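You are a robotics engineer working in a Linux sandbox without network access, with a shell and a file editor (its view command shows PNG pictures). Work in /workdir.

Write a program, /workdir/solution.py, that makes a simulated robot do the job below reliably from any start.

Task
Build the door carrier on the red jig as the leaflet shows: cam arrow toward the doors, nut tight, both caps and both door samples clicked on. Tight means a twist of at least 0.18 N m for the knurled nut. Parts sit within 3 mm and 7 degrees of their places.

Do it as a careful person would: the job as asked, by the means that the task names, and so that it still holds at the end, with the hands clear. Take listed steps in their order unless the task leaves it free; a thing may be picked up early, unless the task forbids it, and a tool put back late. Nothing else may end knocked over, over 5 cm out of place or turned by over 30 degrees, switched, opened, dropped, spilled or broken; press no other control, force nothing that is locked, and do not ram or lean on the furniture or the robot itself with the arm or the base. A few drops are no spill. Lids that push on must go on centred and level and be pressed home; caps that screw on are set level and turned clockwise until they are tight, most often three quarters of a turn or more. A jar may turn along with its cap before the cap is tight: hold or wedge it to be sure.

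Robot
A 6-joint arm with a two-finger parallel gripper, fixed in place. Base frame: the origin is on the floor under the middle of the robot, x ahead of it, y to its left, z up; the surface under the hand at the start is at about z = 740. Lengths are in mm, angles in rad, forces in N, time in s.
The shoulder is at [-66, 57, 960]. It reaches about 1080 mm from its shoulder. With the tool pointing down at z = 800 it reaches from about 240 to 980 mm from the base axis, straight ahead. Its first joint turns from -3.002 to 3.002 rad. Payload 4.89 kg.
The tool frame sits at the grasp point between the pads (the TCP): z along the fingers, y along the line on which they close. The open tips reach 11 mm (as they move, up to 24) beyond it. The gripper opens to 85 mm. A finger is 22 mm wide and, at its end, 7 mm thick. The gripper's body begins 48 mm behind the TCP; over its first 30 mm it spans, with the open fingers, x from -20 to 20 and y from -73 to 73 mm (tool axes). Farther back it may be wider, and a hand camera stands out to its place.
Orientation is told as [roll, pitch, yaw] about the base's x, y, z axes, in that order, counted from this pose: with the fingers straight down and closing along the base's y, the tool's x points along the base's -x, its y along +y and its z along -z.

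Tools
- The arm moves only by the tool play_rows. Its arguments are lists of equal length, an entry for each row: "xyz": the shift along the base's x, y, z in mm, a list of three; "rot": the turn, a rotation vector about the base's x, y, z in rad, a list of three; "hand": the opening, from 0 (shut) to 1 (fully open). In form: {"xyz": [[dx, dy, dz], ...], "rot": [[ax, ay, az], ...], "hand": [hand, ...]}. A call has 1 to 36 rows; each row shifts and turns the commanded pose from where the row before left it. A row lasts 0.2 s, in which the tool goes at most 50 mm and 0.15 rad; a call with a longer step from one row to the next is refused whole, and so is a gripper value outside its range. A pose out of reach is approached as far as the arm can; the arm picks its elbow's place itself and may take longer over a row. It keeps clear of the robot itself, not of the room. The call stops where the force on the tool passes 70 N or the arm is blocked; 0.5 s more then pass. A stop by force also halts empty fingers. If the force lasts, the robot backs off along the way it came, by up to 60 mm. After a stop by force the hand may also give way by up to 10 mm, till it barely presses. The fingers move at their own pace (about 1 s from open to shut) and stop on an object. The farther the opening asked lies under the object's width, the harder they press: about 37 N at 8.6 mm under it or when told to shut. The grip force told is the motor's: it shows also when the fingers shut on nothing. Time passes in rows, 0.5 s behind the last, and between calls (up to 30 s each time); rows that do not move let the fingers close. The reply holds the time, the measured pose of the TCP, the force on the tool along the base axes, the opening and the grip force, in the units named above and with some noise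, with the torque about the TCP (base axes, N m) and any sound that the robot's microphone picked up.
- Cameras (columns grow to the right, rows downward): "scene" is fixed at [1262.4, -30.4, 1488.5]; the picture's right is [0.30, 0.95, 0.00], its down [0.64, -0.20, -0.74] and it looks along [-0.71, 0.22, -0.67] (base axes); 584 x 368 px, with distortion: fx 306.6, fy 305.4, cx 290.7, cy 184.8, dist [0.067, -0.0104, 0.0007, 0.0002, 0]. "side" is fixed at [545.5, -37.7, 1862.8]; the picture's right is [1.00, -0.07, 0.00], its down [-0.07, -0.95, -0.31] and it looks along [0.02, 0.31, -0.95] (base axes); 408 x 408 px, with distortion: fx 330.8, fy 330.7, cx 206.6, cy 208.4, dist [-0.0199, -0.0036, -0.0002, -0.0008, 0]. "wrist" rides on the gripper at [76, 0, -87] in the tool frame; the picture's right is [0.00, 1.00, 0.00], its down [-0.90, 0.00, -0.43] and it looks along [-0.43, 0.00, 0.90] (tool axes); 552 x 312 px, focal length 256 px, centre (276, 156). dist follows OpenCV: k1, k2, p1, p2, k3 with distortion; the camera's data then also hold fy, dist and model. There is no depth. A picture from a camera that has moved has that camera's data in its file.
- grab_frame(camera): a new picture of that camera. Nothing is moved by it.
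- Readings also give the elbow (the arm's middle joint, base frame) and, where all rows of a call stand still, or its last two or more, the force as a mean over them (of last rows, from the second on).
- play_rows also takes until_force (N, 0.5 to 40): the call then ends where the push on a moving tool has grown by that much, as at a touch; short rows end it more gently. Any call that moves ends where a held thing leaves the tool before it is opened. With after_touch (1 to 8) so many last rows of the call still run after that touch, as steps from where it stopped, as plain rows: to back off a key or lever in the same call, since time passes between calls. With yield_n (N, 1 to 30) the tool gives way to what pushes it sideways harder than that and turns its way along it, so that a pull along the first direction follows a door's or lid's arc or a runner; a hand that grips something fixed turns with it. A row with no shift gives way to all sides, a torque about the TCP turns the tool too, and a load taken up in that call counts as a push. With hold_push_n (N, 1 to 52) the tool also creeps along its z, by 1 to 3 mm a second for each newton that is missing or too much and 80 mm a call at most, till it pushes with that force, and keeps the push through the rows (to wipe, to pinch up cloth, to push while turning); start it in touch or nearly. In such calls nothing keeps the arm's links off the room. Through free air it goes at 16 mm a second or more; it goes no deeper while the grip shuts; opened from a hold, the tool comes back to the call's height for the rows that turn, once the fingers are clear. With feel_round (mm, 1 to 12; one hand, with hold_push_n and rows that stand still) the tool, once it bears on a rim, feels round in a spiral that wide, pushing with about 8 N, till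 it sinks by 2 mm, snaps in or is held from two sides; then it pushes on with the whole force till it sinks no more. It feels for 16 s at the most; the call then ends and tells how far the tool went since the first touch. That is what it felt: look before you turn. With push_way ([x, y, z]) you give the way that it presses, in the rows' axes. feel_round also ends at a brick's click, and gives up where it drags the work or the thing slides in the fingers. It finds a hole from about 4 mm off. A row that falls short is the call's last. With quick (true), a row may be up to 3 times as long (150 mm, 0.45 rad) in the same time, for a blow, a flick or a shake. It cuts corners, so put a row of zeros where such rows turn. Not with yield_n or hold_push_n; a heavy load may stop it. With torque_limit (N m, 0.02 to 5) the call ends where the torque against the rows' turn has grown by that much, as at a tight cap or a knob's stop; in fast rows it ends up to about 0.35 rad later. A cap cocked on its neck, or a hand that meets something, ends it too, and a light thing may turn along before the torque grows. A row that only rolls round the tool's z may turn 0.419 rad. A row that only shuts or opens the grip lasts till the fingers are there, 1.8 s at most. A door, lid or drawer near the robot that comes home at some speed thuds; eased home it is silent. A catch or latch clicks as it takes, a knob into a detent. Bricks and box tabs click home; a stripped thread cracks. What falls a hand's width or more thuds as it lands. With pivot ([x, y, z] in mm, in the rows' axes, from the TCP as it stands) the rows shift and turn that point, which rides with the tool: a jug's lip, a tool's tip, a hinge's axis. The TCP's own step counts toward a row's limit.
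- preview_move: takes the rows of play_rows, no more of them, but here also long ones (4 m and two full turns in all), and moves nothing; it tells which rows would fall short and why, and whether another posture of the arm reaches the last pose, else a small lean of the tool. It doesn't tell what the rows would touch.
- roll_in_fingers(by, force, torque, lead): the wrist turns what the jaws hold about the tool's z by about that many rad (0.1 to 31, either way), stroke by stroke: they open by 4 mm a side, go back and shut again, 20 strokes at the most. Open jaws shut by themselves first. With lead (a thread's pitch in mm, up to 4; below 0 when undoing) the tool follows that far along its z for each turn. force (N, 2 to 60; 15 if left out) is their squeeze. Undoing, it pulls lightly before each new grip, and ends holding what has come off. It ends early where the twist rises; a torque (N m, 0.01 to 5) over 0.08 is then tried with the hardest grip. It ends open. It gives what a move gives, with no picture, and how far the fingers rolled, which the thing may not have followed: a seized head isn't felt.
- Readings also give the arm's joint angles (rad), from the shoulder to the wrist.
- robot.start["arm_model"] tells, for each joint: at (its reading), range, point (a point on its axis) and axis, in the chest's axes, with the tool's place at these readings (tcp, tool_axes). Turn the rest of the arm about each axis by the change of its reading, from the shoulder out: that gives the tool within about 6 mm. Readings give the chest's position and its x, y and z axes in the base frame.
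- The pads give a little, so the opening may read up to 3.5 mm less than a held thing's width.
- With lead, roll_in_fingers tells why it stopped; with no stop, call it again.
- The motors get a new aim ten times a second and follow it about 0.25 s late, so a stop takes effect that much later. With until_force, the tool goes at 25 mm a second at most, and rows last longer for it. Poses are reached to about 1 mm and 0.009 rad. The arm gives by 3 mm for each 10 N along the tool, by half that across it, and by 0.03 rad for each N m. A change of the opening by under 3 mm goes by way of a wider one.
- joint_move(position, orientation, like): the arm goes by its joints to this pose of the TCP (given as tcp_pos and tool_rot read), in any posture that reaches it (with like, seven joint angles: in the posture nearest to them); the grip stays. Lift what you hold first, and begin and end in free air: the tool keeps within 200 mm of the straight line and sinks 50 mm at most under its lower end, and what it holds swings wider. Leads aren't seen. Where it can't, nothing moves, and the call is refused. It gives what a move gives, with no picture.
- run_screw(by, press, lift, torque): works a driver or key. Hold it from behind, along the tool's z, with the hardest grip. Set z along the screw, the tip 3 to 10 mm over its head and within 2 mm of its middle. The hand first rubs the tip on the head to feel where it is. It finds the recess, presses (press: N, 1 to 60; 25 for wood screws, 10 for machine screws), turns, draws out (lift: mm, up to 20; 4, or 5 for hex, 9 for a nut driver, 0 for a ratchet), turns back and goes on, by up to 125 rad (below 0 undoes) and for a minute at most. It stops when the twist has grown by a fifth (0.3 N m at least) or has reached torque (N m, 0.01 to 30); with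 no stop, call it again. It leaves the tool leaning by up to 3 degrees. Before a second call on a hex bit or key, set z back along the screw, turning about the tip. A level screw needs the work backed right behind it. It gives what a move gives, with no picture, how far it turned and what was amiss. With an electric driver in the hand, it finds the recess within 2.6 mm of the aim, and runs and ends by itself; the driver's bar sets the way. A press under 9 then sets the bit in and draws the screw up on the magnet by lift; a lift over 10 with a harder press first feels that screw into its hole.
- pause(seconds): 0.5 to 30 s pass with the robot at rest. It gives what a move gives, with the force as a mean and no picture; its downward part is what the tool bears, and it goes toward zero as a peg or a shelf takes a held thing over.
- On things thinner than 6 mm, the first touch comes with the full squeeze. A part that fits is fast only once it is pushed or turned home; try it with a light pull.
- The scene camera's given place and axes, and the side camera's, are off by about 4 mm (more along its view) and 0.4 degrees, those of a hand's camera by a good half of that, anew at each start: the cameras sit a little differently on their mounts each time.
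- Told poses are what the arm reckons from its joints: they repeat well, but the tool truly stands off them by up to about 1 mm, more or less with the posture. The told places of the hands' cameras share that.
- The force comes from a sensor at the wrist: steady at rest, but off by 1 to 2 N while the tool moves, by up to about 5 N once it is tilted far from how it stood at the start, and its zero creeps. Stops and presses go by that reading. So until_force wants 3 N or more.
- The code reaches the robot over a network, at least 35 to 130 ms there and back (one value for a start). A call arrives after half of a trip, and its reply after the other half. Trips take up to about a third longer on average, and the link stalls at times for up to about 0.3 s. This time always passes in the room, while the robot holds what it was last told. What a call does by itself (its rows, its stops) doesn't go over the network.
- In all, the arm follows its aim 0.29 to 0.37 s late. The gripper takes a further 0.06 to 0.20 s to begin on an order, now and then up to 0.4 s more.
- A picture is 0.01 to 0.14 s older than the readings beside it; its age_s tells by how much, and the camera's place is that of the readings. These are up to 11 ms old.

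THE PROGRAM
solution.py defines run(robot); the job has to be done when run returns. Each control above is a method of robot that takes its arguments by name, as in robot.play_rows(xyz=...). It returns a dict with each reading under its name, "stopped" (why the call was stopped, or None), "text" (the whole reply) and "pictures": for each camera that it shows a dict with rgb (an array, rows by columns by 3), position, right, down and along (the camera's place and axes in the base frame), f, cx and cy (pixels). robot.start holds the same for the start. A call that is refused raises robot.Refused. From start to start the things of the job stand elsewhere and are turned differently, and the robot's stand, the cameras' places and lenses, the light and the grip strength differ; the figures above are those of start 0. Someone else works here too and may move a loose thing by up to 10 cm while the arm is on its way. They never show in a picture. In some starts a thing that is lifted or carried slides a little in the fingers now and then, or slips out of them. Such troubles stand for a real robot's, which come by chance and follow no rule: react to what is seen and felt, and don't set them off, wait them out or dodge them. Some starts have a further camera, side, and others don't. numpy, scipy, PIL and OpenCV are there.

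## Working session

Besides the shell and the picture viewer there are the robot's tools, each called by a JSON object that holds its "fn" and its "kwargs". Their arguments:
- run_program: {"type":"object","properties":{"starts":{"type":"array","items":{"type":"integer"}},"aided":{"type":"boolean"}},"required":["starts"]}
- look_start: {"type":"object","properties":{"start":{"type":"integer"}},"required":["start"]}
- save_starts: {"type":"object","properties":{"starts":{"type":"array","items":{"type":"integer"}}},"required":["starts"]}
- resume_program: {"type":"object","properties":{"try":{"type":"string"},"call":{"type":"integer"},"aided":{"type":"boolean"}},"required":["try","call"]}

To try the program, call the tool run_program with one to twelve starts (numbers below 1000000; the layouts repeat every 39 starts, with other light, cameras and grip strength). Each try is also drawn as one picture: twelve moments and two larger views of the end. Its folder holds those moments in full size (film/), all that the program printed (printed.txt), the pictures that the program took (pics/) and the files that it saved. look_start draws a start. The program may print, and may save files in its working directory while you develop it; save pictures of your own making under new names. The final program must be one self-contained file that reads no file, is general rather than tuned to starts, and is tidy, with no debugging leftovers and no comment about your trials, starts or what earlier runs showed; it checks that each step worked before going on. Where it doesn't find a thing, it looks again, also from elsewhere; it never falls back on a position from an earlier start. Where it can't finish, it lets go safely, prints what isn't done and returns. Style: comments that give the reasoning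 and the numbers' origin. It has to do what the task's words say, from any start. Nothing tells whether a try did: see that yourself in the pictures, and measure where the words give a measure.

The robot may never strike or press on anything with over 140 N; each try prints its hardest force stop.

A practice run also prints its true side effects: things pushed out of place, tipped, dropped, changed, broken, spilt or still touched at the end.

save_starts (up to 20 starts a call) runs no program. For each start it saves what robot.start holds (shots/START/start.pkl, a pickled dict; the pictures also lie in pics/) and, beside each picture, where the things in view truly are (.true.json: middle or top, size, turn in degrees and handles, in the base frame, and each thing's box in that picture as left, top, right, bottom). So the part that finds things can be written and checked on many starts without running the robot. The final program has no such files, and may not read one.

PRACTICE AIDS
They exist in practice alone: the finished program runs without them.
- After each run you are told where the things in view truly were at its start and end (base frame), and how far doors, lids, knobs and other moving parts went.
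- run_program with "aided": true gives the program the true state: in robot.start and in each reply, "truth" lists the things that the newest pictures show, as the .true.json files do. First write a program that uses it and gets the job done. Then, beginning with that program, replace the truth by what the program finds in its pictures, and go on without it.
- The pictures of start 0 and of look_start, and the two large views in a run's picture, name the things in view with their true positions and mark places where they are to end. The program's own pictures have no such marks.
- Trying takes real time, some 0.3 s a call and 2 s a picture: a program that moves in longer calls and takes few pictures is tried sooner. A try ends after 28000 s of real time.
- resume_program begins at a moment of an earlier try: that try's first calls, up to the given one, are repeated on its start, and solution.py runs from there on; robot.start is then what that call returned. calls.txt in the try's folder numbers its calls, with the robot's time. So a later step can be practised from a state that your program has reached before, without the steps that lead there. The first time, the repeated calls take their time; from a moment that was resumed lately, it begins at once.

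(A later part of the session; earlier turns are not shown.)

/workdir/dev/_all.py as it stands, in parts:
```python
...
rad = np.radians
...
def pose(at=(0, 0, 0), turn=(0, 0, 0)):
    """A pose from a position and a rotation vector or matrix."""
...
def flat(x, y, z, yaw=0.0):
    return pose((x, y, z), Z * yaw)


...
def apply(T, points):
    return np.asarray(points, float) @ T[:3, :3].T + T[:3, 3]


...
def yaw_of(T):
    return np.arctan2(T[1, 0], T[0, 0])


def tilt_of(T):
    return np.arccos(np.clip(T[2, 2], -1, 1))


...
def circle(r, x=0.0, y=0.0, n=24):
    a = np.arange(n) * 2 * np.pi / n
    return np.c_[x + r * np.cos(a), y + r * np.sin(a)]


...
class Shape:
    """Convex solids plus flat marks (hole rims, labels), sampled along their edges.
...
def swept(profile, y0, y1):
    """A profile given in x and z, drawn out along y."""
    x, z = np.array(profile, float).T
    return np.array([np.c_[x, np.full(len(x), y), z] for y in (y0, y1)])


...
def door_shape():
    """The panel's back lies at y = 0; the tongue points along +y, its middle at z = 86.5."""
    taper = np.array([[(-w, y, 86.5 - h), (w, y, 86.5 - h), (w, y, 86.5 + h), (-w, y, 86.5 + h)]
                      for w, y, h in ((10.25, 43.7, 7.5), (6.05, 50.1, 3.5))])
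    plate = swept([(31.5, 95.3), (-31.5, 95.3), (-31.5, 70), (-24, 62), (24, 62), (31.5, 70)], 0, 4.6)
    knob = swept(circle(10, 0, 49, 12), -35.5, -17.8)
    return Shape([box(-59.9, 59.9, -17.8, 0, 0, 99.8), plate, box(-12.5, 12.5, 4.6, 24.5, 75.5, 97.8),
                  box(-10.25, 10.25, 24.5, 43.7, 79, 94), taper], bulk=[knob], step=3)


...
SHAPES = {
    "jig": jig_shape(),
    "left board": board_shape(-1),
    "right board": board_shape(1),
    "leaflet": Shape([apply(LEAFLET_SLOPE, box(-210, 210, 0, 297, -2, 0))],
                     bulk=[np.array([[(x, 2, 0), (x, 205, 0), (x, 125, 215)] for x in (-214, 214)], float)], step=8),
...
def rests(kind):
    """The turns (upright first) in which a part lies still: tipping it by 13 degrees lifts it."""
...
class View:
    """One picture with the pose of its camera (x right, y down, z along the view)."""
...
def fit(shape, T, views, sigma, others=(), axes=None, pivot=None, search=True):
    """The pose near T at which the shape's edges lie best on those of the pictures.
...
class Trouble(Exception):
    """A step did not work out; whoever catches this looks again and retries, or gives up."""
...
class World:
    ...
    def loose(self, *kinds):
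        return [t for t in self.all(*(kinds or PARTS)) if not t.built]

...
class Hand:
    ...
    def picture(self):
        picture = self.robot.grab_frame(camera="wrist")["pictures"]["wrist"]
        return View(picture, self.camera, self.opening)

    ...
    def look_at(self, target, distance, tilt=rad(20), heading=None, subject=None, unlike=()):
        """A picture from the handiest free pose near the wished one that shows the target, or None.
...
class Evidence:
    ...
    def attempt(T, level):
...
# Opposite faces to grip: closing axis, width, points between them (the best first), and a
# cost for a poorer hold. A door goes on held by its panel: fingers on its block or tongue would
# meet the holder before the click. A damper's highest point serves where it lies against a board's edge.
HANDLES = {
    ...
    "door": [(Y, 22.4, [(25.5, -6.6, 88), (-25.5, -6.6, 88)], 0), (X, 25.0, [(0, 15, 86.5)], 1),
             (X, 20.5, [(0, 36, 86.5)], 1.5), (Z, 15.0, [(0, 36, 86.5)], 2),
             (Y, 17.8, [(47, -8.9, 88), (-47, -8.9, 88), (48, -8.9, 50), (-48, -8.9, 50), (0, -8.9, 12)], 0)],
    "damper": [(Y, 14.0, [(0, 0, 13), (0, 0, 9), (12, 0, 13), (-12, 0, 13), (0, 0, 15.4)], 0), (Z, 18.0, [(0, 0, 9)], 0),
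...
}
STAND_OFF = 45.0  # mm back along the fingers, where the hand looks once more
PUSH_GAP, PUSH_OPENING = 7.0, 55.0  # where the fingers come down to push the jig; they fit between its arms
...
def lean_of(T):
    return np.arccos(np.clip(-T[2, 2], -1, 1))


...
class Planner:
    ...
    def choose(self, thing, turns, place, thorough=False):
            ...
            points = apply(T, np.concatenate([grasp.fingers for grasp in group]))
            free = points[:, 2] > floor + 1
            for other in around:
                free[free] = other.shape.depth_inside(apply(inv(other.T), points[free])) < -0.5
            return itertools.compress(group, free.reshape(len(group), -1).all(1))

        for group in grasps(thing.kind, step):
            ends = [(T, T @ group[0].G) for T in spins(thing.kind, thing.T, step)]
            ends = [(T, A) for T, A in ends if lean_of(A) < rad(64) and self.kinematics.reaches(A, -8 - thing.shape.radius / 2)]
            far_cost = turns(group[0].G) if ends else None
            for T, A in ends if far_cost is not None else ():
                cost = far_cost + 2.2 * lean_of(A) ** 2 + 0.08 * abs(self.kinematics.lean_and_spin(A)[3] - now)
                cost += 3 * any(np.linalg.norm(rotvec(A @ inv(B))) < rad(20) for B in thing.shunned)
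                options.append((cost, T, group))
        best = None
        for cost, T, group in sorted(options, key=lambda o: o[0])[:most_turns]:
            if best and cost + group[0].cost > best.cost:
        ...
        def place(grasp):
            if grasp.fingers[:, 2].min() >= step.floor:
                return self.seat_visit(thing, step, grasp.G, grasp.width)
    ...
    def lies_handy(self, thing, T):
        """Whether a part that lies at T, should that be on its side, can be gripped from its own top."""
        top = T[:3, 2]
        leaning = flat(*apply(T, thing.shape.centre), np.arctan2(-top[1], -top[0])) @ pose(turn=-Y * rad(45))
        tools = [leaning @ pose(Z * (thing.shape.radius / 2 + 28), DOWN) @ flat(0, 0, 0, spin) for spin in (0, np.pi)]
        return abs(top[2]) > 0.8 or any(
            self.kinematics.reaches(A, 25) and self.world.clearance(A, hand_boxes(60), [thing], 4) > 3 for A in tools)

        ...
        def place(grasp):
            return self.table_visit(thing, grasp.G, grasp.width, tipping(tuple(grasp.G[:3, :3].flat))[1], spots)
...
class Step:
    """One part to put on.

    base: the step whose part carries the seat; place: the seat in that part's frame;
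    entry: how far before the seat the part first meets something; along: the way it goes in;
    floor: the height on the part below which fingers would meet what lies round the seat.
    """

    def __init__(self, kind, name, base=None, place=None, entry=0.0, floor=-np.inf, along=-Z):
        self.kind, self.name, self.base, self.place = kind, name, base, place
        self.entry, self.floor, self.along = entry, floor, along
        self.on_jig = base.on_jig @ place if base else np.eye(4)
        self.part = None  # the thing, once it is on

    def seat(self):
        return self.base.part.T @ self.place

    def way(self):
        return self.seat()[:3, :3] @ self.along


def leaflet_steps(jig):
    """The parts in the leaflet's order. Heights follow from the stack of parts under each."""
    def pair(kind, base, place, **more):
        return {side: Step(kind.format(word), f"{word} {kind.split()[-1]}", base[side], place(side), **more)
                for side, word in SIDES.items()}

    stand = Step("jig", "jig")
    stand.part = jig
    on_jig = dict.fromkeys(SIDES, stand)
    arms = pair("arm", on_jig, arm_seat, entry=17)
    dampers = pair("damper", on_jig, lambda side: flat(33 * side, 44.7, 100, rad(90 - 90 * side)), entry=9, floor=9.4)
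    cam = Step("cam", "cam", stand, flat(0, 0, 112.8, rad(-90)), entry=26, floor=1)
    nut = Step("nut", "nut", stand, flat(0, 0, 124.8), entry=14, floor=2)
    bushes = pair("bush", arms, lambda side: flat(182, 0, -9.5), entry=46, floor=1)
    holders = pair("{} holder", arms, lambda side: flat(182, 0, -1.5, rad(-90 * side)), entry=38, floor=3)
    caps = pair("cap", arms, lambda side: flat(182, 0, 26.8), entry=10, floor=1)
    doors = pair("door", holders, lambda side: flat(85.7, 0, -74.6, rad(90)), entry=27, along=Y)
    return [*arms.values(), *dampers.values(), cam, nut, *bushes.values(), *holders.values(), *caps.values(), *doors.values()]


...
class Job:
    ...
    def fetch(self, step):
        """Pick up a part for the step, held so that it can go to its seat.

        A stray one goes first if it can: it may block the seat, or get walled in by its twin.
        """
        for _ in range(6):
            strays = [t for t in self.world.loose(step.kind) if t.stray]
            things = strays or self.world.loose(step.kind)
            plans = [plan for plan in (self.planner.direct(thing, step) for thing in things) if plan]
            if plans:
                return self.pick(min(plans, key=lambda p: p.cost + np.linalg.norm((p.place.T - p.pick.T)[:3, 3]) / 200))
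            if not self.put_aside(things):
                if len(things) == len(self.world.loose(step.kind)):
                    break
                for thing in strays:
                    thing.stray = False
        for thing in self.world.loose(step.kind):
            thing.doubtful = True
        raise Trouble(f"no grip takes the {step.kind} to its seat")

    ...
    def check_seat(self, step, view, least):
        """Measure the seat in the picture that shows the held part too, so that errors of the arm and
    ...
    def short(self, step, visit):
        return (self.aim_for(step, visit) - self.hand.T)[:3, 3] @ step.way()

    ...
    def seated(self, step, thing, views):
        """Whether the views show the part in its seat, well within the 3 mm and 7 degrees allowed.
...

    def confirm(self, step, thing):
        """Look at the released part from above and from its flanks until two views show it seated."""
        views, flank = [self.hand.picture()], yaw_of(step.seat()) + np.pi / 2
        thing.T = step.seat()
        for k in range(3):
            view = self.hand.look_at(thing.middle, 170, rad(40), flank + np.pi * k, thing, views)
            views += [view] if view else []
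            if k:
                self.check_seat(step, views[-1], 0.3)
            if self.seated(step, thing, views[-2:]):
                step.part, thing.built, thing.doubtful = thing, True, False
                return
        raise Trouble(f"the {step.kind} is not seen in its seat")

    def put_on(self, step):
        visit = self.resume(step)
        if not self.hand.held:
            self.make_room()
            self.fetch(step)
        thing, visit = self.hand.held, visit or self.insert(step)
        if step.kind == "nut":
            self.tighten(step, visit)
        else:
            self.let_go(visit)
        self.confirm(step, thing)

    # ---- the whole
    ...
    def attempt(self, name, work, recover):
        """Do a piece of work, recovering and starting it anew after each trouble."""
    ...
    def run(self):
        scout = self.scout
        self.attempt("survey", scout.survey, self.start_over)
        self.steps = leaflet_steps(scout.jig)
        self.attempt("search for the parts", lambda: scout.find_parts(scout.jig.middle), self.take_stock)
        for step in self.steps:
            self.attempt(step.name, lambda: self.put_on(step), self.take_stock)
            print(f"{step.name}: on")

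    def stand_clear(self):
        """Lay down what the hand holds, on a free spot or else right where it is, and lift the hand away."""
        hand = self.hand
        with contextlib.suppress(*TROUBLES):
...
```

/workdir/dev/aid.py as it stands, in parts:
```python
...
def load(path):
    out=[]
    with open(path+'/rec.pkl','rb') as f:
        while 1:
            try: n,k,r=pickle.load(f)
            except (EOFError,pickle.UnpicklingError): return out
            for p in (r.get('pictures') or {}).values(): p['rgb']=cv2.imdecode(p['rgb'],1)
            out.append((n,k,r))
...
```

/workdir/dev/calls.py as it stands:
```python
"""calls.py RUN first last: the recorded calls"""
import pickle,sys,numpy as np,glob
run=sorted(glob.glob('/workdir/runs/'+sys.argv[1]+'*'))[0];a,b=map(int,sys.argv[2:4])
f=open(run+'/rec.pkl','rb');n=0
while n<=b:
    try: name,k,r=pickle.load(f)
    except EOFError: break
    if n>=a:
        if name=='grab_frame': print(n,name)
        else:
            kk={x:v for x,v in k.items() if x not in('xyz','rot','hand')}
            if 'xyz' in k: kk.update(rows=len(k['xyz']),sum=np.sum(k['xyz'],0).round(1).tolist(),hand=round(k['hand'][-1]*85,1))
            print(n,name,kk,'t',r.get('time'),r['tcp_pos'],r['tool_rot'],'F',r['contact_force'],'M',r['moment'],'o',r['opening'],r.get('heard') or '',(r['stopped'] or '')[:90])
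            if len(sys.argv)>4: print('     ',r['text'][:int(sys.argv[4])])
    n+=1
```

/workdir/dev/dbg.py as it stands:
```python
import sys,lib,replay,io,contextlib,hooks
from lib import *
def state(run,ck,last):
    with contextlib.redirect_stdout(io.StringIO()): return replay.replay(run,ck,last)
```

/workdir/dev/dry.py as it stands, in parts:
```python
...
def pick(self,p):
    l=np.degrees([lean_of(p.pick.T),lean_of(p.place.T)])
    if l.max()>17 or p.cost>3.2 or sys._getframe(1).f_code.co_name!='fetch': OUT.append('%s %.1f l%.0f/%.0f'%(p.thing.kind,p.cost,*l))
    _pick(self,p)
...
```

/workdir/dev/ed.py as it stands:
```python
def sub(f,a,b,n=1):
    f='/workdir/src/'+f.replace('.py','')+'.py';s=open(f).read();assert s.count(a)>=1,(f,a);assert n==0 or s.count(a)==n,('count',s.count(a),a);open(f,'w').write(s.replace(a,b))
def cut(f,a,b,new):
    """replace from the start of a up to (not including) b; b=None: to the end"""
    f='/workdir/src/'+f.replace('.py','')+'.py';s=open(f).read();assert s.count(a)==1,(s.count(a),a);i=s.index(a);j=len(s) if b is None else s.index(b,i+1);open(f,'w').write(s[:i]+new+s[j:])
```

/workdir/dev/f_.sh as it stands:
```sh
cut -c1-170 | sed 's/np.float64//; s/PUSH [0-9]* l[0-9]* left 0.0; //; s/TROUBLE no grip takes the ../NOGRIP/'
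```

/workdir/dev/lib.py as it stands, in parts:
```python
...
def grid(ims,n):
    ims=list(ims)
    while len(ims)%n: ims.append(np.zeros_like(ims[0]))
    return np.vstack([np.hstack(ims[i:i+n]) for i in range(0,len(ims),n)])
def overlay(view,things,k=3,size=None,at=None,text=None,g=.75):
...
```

View /workdir/v/a.png

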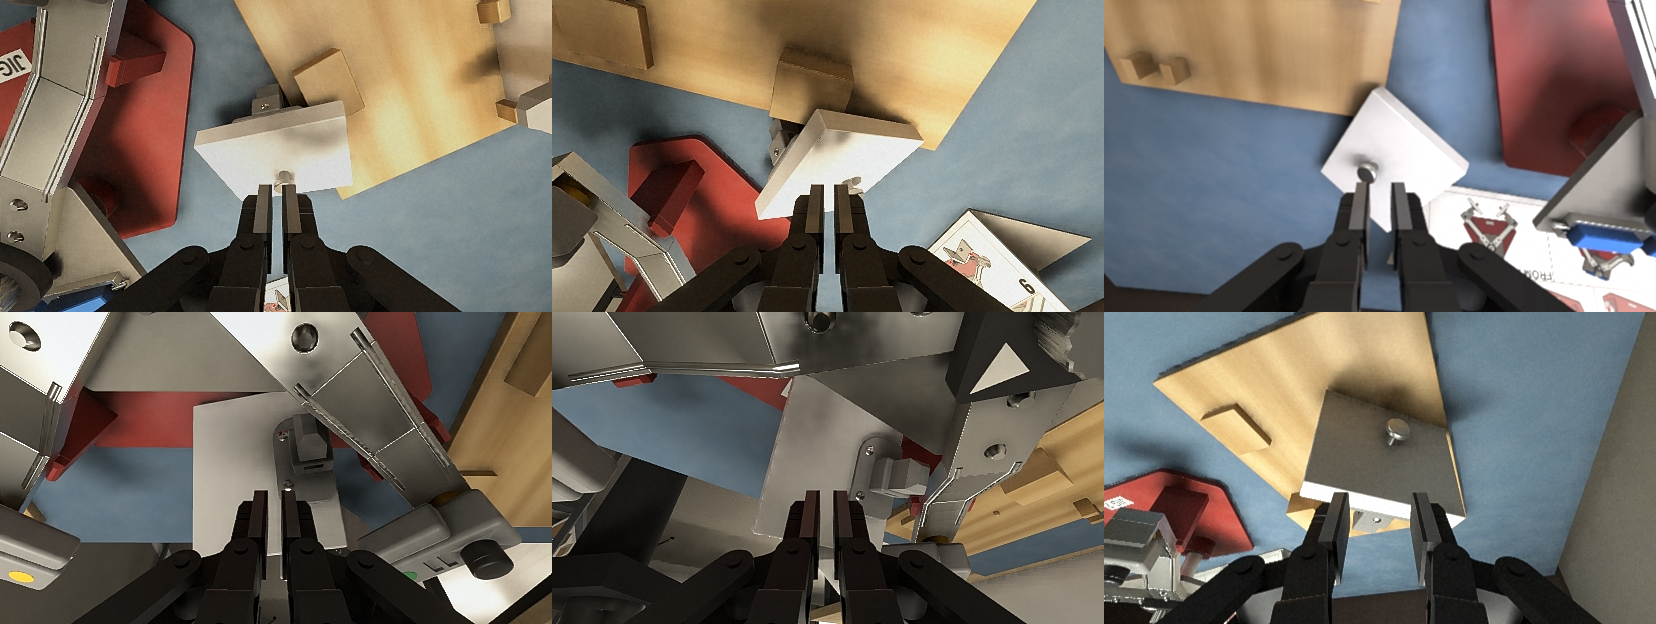

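```bash
cd /workdir/dev; export OMP_NUM_THREADS=1 OPENBLAS_NUM_THREADS=1; cat > r_.py <<'E'
from dbg import *
import pickle,sys
from aid import load
ims=[]
head=Shape([swept(circle(8,0,50,24),-17.8-16,-17.8-12),swept(circle(3.5,0,50,16),-17.8-12,-17.8)])
for run,ck,calls,T in (('023_start110',447,(464,466,468,470),None),('023_start113',442,(461,468,470),None)):
    j=pickle.load(open('/workdir/runs/%s/ck/%d.pkl'%(run,ck),'rb')) if 0 else None
    L=load('/workdir/runs/'+run)
    import hooks
    try: job=state(run,ck,calls[-1])
    except Exception as e: print(e);continue
    t=[t for t in job.world.loose('door')][0] if job.world.loose('door') else None
    for n in calls:
        v=View(L[n][2]['pictures']['wrist'],job.hand.camera,20)
        ims.append(overlay(v,[(head,t.T)],8,(260,260),at=apply(t.T,(0,-28,50))))
    break
cv2.imwrite('/workdir/v/a.png',grid(ims,7))
E
python3 r_.py
```

```text
(no output)
```

View /workdir/v/a.png

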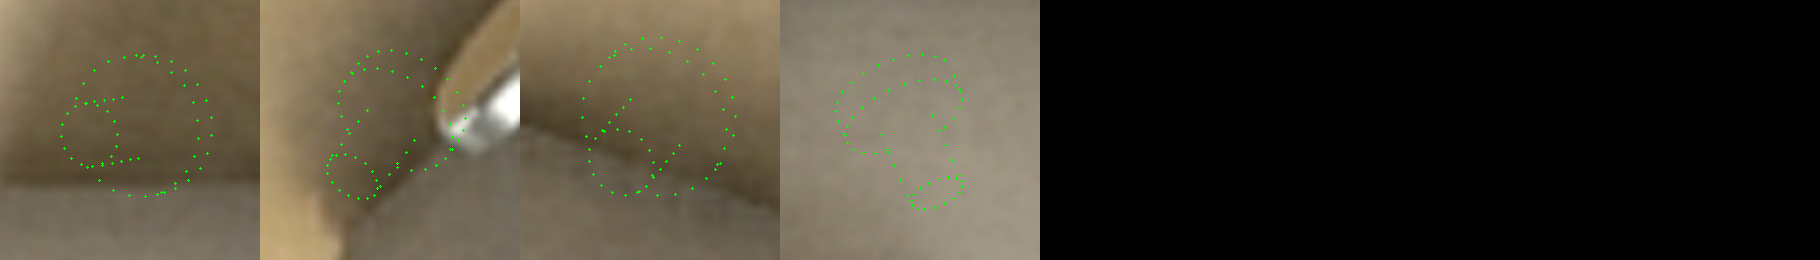

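```bash
cd /workdir/dev; export OMP_NUM_THREADS=1 OPENBLAS_NUM_THREADS=1; cat > r_.py <<'E'
from dbg import *
import pickle,sys
from aid import load
run,ck,calls=('023_start110',447,(464,466,468,470))
L=load('/workdir/runs/'+run)
job=state(run,ck,calls[-1]);t=job.world.loose('door')[0]
V=[View(L[n][2]['pictures']['wrist'],job.hand.camera,20) for n in calls]
def knob(z,h,r,th=4): return Shape([swept(circle(r,0,z,24),-17.8-h,-17.8-h+th),swept(circle(3,0,z,16),-17.8-h+th,-17.8)])
res=sorted([(round(float(fit(knob(z,h,r),t.T,V,[.05,.05,.05,0,0,0]).score),2),z,h,r) for z in (26,28,30,32,34) for h in (16,18,20,22) for r in (7,8,9)])[::-1]
print(res[:6]);head=knob(*res[0][1:])
cv2.imwrite('/workdir/v/a.png',grid([overlay(v,[(head,t.T)],6,(300,300),at=apply(t.T,(0,-28,30))) for v in V],4))
E
python3 r_.py
```

```text
[(0.15, 34, 16, 9), (0.14, 34, 20, 9), (0.14, 34, 18, 9), (0.14, 34, 18, 8), (0.14, 34, 16, 8), (0.14, 26, 22, 7)]
```

View /workdir/v/a.png

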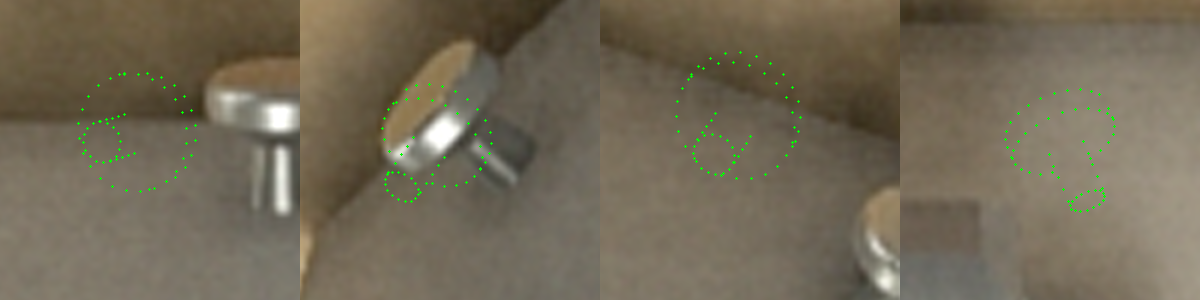

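```bash
cd /workdir/dev; export OMP_NUM_THREADS=1 OPENBLAS_NUM_THREADS=1; cat > r_.py <<'E'
from dbg import *
import pickle,sys
from aid import load
run,ck,calls=('023_start110',447,(464,466,468,470))
L=load('/workdir/runs/'+run)
job=state(run,ck,ck)
V=[View(L[n][2]['pictures']['wrist'],job.hand.camera,20) for n in calls]
sh=SHAPES['door']
f=max((fit(sh,flat(310.5,619,752,a),V,[1,1,0,0,0,.1]) for a in rad(np.arange(0,360,10))),key=lambda f:f.score);T=f.T;print(f.score,np.degrees(yaw_of(T)))
def knob(z,h,r,th=5): return Shape([swept(circle(r,0,z,24),-17.8-h,-17.8-h+th),swept(circle(3.5,0,z,16),-17.8-h+th,-17.8)])
res=sorted([(round(float(fit(knob(z,h,r),T,V,[.05,.05,.05,0,0,0]).score),2),z,h,r) for z in range(24,52,2) for h in (14,16,18,20,22) for r in (8,9,10)])[::-1]
print(res[:6]);head=knob(*res[0][1:])
cv2.imwrite('/workdir/v/a.png',grid([overlay(v,[(head,T)],6,(300,300),at=apply(T,(0,-28,res[0][1]))) for v in V],4))
E
python3 r_.py
```

```text
0.7033580244780697 -89.5533220173103
[(0.4, 44, 18, 9), (0.38, 44, 18, 10), (0.38, 40, 16, 9), (0.37, 44, 18, 8), (0.37, 40, 16, 10), (0.36, 42, 18, 10)]
```

View /workdir/v/a.png

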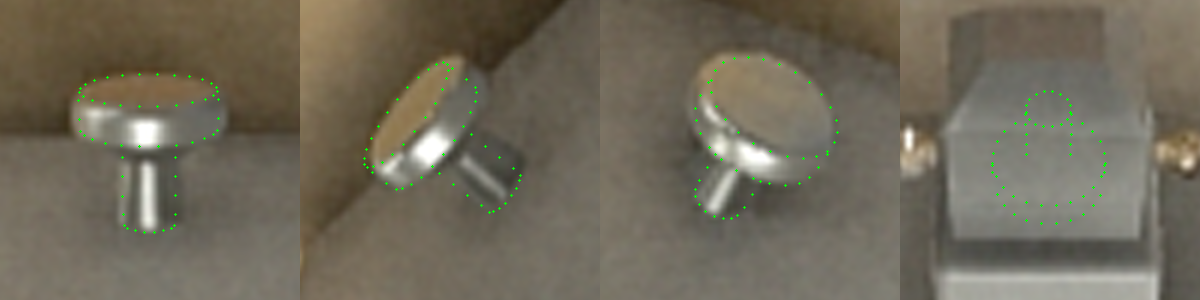

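```bash
cd /workdir/dev; export OMP_NUM_THREADS=1 OPENBLAS_NUM_THREADS=1; cat > e_.py <<'E'
from ed import *
sub('b_shapes','''    knob = swept(circle(10, 0, 49, 12), -35.5, -17.8)
''','''    knob = [swept(circle(4, 0, 43, 8), -29, -17.8), swept(circle(10, 0, 43, 12), -33.6, -29)]
''')
sub('b_shapes','bulk=[knob], step=3','bulk=knob, step=3')
sub('g_grasp','''(Z, 15.0, [(0, 36, 86.5)], 2),
''','''(Z, 15.0, [(0, 36, 86.5)], 2), (X, 20.0, [(0, -32.5, 43)], 4),
''')
sub('g_grasp','''A door goes on held by its panel: fingers on its block or tongue would
# meet the holder before the click. A damper's highest point serves where it lies against a board's edge.''','''A door goes on held by its panel, as fingers on its block or tongue would
# meet the holder before the click; those and its knob serve to stand it up after a fall.
# A damper's highest point serves where it lies against a board's edge.''')
sub('h_steps','entry=27, along=Y)','entry=27, floor=60, along=Y)')
sub('h_steps','''floor: the height on the part below which fingers would meet what lies round the seat.''','''floor: the least height of the fingers on the part, to clear what lies round the seat and to guide it well.''')
sub('i_job','''        for _ in range(6):
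            strays =''','''        def cost(plan):
            """Of two like parts, each goes to the seat that makes both ways short."""
            seats = [apply(self.scout.jig.T, s.on_jig[:3, 3]) for s in self.to_do if s.kind == step.kind]
            return plan.cost + np.subtract.reduce(np.linalg.norm(seats - plan.thing.middle, axis=1)) / 200

        for _ in range(6):
            strays =''')
sub('i_job','min(plans, key=lambda p: p.cost + np.linalg.norm((p.place.T - p.pick.T)[:3, 3]) / 200)','min(plans, key=cost)')
sub('i_job','''    def confirm(self, step, thing):
        """Look at the released part from above and from its flanks until two views show it seated."""
        views, flank = [self.hand.picture()], yaw_of(step.seat()) + np.pi / 2
''','''    def confirm(self, step, thing, from_above):
        """Add views of the released part's flanks to one from above, until two of them show it seated."""
        views, flank = [from_above], yaw_of(step.seat()) + np.pi / 2
''')
sub('i_job','''        self.confirm(step, thing)
''','''        self.confirm(step, thing, self.hand.picture())

    def review(self, step):
        """Look once more at a part that is on, and put it on again if it has left its seat."""
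        thing = step.part
        if not thing:
            return self.put_on(step)
        view = self.hand.look_at(thing.middle, 150, rad(12), None, thing) or self.hand.picture()
        if not self.check_seat(step, view, 0.3):
            raise Trouble("the jig is not where it was")
        step.part, thing.built, thing.doubtful = None, False, True
        self.confirm(step, thing, view)
''')
sub('i_job','''            print(f"{step.name}: on")
''','''            print(f"{step.name}: on")
        for step in self.steps:
            if step.kind == "damper":  # all else is clamped or clicked on by now; a jolt may have unseated these
                self.attempt(step.name, lambda: self.review(step), self.take_stock)
''')
E
PYTHONPATH=.:$PYTHONPATH python3 e_.py; python3 - <<'E'
from dry import *
print([ (R[2,:3].round(2).tolist(),round(np.degrees(tilt_of(R)),1)) for R in rests('door')])
E
grep -n "confirm\|put_on" hooks.py; (timeout 560 python3 rest2.py 12 2,1 "range(1,11)" > /tmp/a.txt 2>&1 &  timeout 560 python3 rest2.py 13 2,1 "range(11,21)" > /tmp/b.txt 2>&1; wait); cat /tmp/a.txt /tmp/b.txt | bash f_.sh | sed 's/door //'
```

```text
[([0.0, 0.0, 1.0], np.float64(0.0)), ([0.0, 0.95, -0.32], np.float64(108.7)), ([0.0, -0.86, 0.52], np.float64(58.9)), ([0.0, 0.0, -1.0], np.float64(180.0)), ([0.68, -0.73, 0.0], np.float64(90.0)), ([-0.68, -0.73, 0.0], np.float64(90.0))]
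1 [ 0.  -0.9  0.5] 3.3 l59/0; out [-38, 9, 23]B   | cpu2
2 [ 0.  -0.9  0.5] 5.8 l14/45; >t0   | cpu4
3 [ 0.  -0.9  0.5] 3.3 l59/0   | cpu2
4 [ 0.  -0.9  0.5] 2.8 l59/0   | cpu2
5 [ 0.  -0.9  0.5] 3.2 l29/30; >t0   | cpu3
6 [ 0.  -0.9  0.5] 3.1 l60/15; out [-13, 7, 0]   | cpu2
7 [ 0.  -0.9  0.5] 3.6 l60/15   | cpu2
8 [ 0.  -0.9  0.5] 3.5 l60/15; out [-26, 15, 0]   | cpu1
9 [ 0.  -0.9  0.5] 6.2 l14/45; out [-26, 15, 0]; >t0   | cpu4
10 [ 0.  -0.9  0.5] 9.3 l1/8; >t58; 3.2 l58/0   | cpu3
1 [ 0.   0.9 -0.3] 11.8 l4/8; >t107; 6.0 l62/45; >t0   | cpu6
2 [ 0.   0.9 -0.3] 11.7 l4/8; >t107; 11.6 l2/8; >t107; 11.6 l2/8; >t107; 11.6 l2/8; >t107 NOGRIP  | cpu7
3 [ 0.   0.9 -0.3] 11.7 l4/8; >t107; 11.7 l2/8; >t107; 11.7 l2/8; >t107; 11.7 l2/8; >t107 NOGRIP  | cpu5
4 [ 0.   0.9 -0.3] 13.3 l26/22; out [4, -20, 40]B; >t107; 11.6 l2/8; >t107; 5.9 l62/45; >t0   | cpu6
5 [ 0.   0.9 -0.3] 11.7 l4/8; >t107; 11.6 l2/8; >t107; 5.9 l62/45; >t0   | cpu4
6 [ 0.   0.9 -0.3] 13.1 l26/22; out [-13, 7, 0]; >t107; 5.9 l62/45; >t0   | cpu7
7 [ 0.   0.9 -0.3] 12.4 l4/8; out [-13, 7, 0]; >t107; 5.8 l62/45; >t0   | cpu7
8 [ 0.   0.9 -0.3] 12.9 l19/0; out [-15, 26, 0]; >t107; 11.6 l2/8; >t107; 11.6 l2/8; >t107; 5.8 l62/45 >table t0  | cpu6
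9 [ 0.   0.9 -0.3] 11.9 l4/8; out [-26, -15, 0]; >t107; 6.1 l62/45; >t0   | cpu5
10 [ 0.   0.9 -0.3] 11.7 l4/8; >t107; 11.7 l2/8; >t107; 11.7 l2/8; >t107; 11.7 l2/8 NOGRIP  | cpu4
11 [ 0.  -0.9  0.5] 5.7 l14/45; >t0   | cpu5
12 [ 0.  -0.9  0.5] 3.1 l60/15   | cpu1
13 [ 0.  -0.9  0.5] 3.1 l60/15   | cpu1
14 [ 0.  -0.9  0.5] 3.2 l59/8   | cpu1
15 [ 0.  -0.9  0.5] 2.8 l59/0   | cpu2
16 [ 0.  -0.9  0.5] 2.7 l59/0; out [-17, -35, 23]B   | cpu1
17 [ 0.  -0.9  0.5] 4.3 l63/30   | cpu2
18 [ 0.  -0.9  0.5] 3.5 l29/30; >t0   | cpu4
19 [ 0.  -0.9  0.5] 2.7 l59/0   | cpu1
20 [ 0.  -0.9  0.5] 4.4 l60/15   | cpu2
11 [ 0.   0.9 -0.3] 12.2 l11/8; >t107; 5.7 l62/45; >t0   | cpu6
12 [ 0.   0.9 -0.3] 11.7 l4/8; >t107; 11.7 l2/8; >t107; 5.6 l62/45; >t0   | cpu5
13 [ 0.   0.9 -0.3] 6.0 l64/45; >t0   | cpu3
14 [ 0.   0.9 -0.3] 12.1 l4/8; out [-1, -3, 45]B; >t107; 5.9 l62/45; >t0   | cpu8
15 [ 0.   0.9 -0.3] 11.6 l4/8; >t107; 11.7 l2/8; >t107; 5.9 l62/45; >t0   | cpu6
16 [ 0.   0.9 -0.3] NOGRIP   | cpu1
17 [ 0.   0.9 -0.3] 13.1 l11/8; >t107; 6.1 l62/45; >t0   | cpu8
18 [ 0.   0.9 -0.3] 11.7 l4/8; >t107; 5.9 l62/45; >t0   | cpu6
19 [ 0.   0.9 -0.3] 13.2 l11/8; out [-9, 1, 44]B; >t107; 11.7 l2/8; >t107; 5.5 l62/45; >t0  {'lay_downdoor': (-5.3)} | cpu5
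20 [ 0.   0.9 -0.3] 11.8 l4/8; >t107; 6.1 l62/45; >t0   | cpu3
```

```bash
cd /workdir/dev; export OMP_NUM_THREADS=1 OPENBLAS_NUM_THREADS=1; cat > e_.py <<'E'
from ed import *
sub('g_grasp','''        top = T[:3, 2]
        leaning = flat(*apply(T, thing.shape.centre), np.arctan2(-top[1], -top[0])) @ pose(turn=-Y * rad(45))
''','''        top, lean = T[:3, 2], np.clip(tilt_of(T) - rad(45), rad(45), MOST_LEAN)
        leaning = flat(*apply(T, thing.shape.centre), np.arctan2(-top[1], -top[0])) @ pose(turn=-Y * lean)
''')
sub('g_grasp','lean_of(A) < rad(64)','lean_of(A) < MOST_LEAN')
sub('g_grasp','''STAND_OFF = 45.0''','''MOST_LEAN = rad(64)  # of the tool; any more and the wrist meets the table
STAND_OFF = 45.0''')
E
PYTHONPATH=.:$PYTHONPATH python3 e_.py; (timeout 560 python3 rest2.py 12 1 "range(1,11)" > /tmp/a.txt 2>&1 &  timeout 560 python3 rest2.py 13 1 "range(11,21)" > /tmp/b.txt 2>&1; wait); cat /tmp/a.txt /tmp/b.txt | bash f_.sh | sed 's/door //'
```

```text
1 [ 0.   0.9 -0.3] 11.8 l4/8; >t107; 6.0 l62/45; >t0   | cpu12
2 [ 0.   0.9 -0.3] 11.7 l4/8; >t107; 5.5 l62/45; >t0   | cpu4
3 [ 0.   0.9 -0.3] 11.8 l4/8; >t107; 5.7 l62/45; >t0   | cpu6
4 [ 0.   0.9 -0.3] 13.3 l26/22; out [4, -20, 40]B; >t107; 5.7 l62/45; >t0   | cpu5
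5 [ 0.   0.9 -0.3] 11.9 l4/8; >t107; 5.9 l62/45; >t0   | cpu4
6 [ 0.   0.9 -0.3] 13.1 l26/22; out [-13, 7, 0]; >t107; 5.9 l62/45; >t0   | cpu7
7 [ 0.   0.9 -0.3] 13.2 l4/8; out [-13, 7, 0]; >t107; 6.0 l62/45; >t0   | cpu10
8 [ 0.   0.9 -0.3] 13.2 l19/0; out [-15, 26, 0]; >t107; 5.8 l62/45; >t0   | cpu6
9 [ 0.   0.9 -0.3] 12.0 l4/8; out [-26, -15, 0]; >t107; 5.7 l62/45; >t0   | cpu5
10 [ 0.   0.9 -0.3] 11.8 l4/8; >t107; 5.6 l62/45; >t0   | cpu4
11 [ 0.   0.9 -0.3] 12.2 l11/8; >t107; 5.7 l62/45; >t0   | cpu10
12 [ 0.   0.9 -0.3] 11.8 l4/8; >t107; 5.6 l62/45; >t0   | cpu7
13 [ 0.   0.9 -0.3] 6.0 l64/45; >t0   | cpu5
14 [ 0.   0.9 -0.3] 12.1 l4/8; out [-1, -3, 45]B; >t107; 5.9 l62/45; >t0   | cpu10
15 [ 0.   0.9 -0.3] 11.7 l4/8; >t107; 5.8 l62/45; >t0   | cpu4
16 [ 0.   0.9 -0.3] NOGRIP   | cpu1
17 [ 0.   0.9 -0.3] 13.3 l11/8; >t107; 6.0 l62/45; >t0   | cpu10
18 [ 0.   0.9 -0.3] 11.7 l4/8; >t107; 5.6 l62/45; >t0   | cpu4
19 [ 0.   0.9 -0.3] 13.4 l11/8; out [-9, 1, 44]B; >t107; 5.8 l62/45; >t0  {'lay_downdoor': (-1.3)} | cpu4
20 [ 0.   0.9 -0.3] 12.0 l4/8; >t107; 5.8 l62/45; >t0   | cpu7
```

```bash
cd /workdir; sed -i 's/^MOST_LEAN = rad(64)/MOST_LEAN = rad(65)/' src/g_grasp.py; grep -h "DROP" runs/023_start110/log.txt | cut -c1-150; cd dev; python3 calls.py 023_start110 478 482 | cut -c1-260; python3 - <<'E'
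from aid import *
L=load('/workdir/runs/023_start110')
p=np.array(L[480][2]['tcp_pos']);print((p+np.cumsum(L[481][1]['xyz'],0))[::3].round().astype(int).tolist())
E
```

```text
82 217/65 DROP left arm row 3 of 14 [500.9 520.2 843.1]
164 420/90 DROP cam row 5 of 21 [599.5 606.1 849.7]
397 1127/139 DROP right door row 30 of 36 [595.3 273.0 962.9]
481 1369/205 DROP left door row 29 of 36 [530.4 321.5 965.4]
478 play_rows {'rows': 1, 'sum': [0.0, 0.0, 0.0], 'hand': 5.8} t 1365.5 [300.4, 571.9, 853.8] [0.011, -0.002, 1.575] F [-0.3, -1.2, -0.3] M [0.12, 0.0, 0.01] o 18.0  
479 grab_frame
480 play_rows {'until_force': 14, 'rows': 13, 'sum': [0.0, 0.0, 25.0], 'hand': 5.8} t 1369.1 [300.4, 571.7, 878.3] [0.007, -0.004, 1.574] F [-0.6, -1.1, -3.0] M [0.05, -0.07, -0.02] o 18.0  
481 play_rows {'rows': 31, 'sum': [229.4, -250.4, 87.1], 'hand': 28.0} t 1377.6 [530.4, 321.5, 965.4] [0.009, -0.002, 3.077] F [-0.3, -0.1, -0.8] M [0.02, -0.01, -0.01] o 28.3 thud, thud 
482 play_rows {'rows': 1, 'sum': [0, 0, 0], 'hand': 5.8} t 1379.0 [530.2, 320.7, 965.8] [0.009, -0.002, 3.077] F [-1.1, -0.5, -0.8] M [0.07, -0.15, -0.01] o 6.5  
[[316, 571, 878], [365, 567, 893], [414, 562, 906], [466, 553, 907], [513, 539, 908], [554, 518, 941], [584, 492, 973], [591, 445, 993], [574, 400, 1004], [552, 360, 989], [530, 321, 965]]
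```

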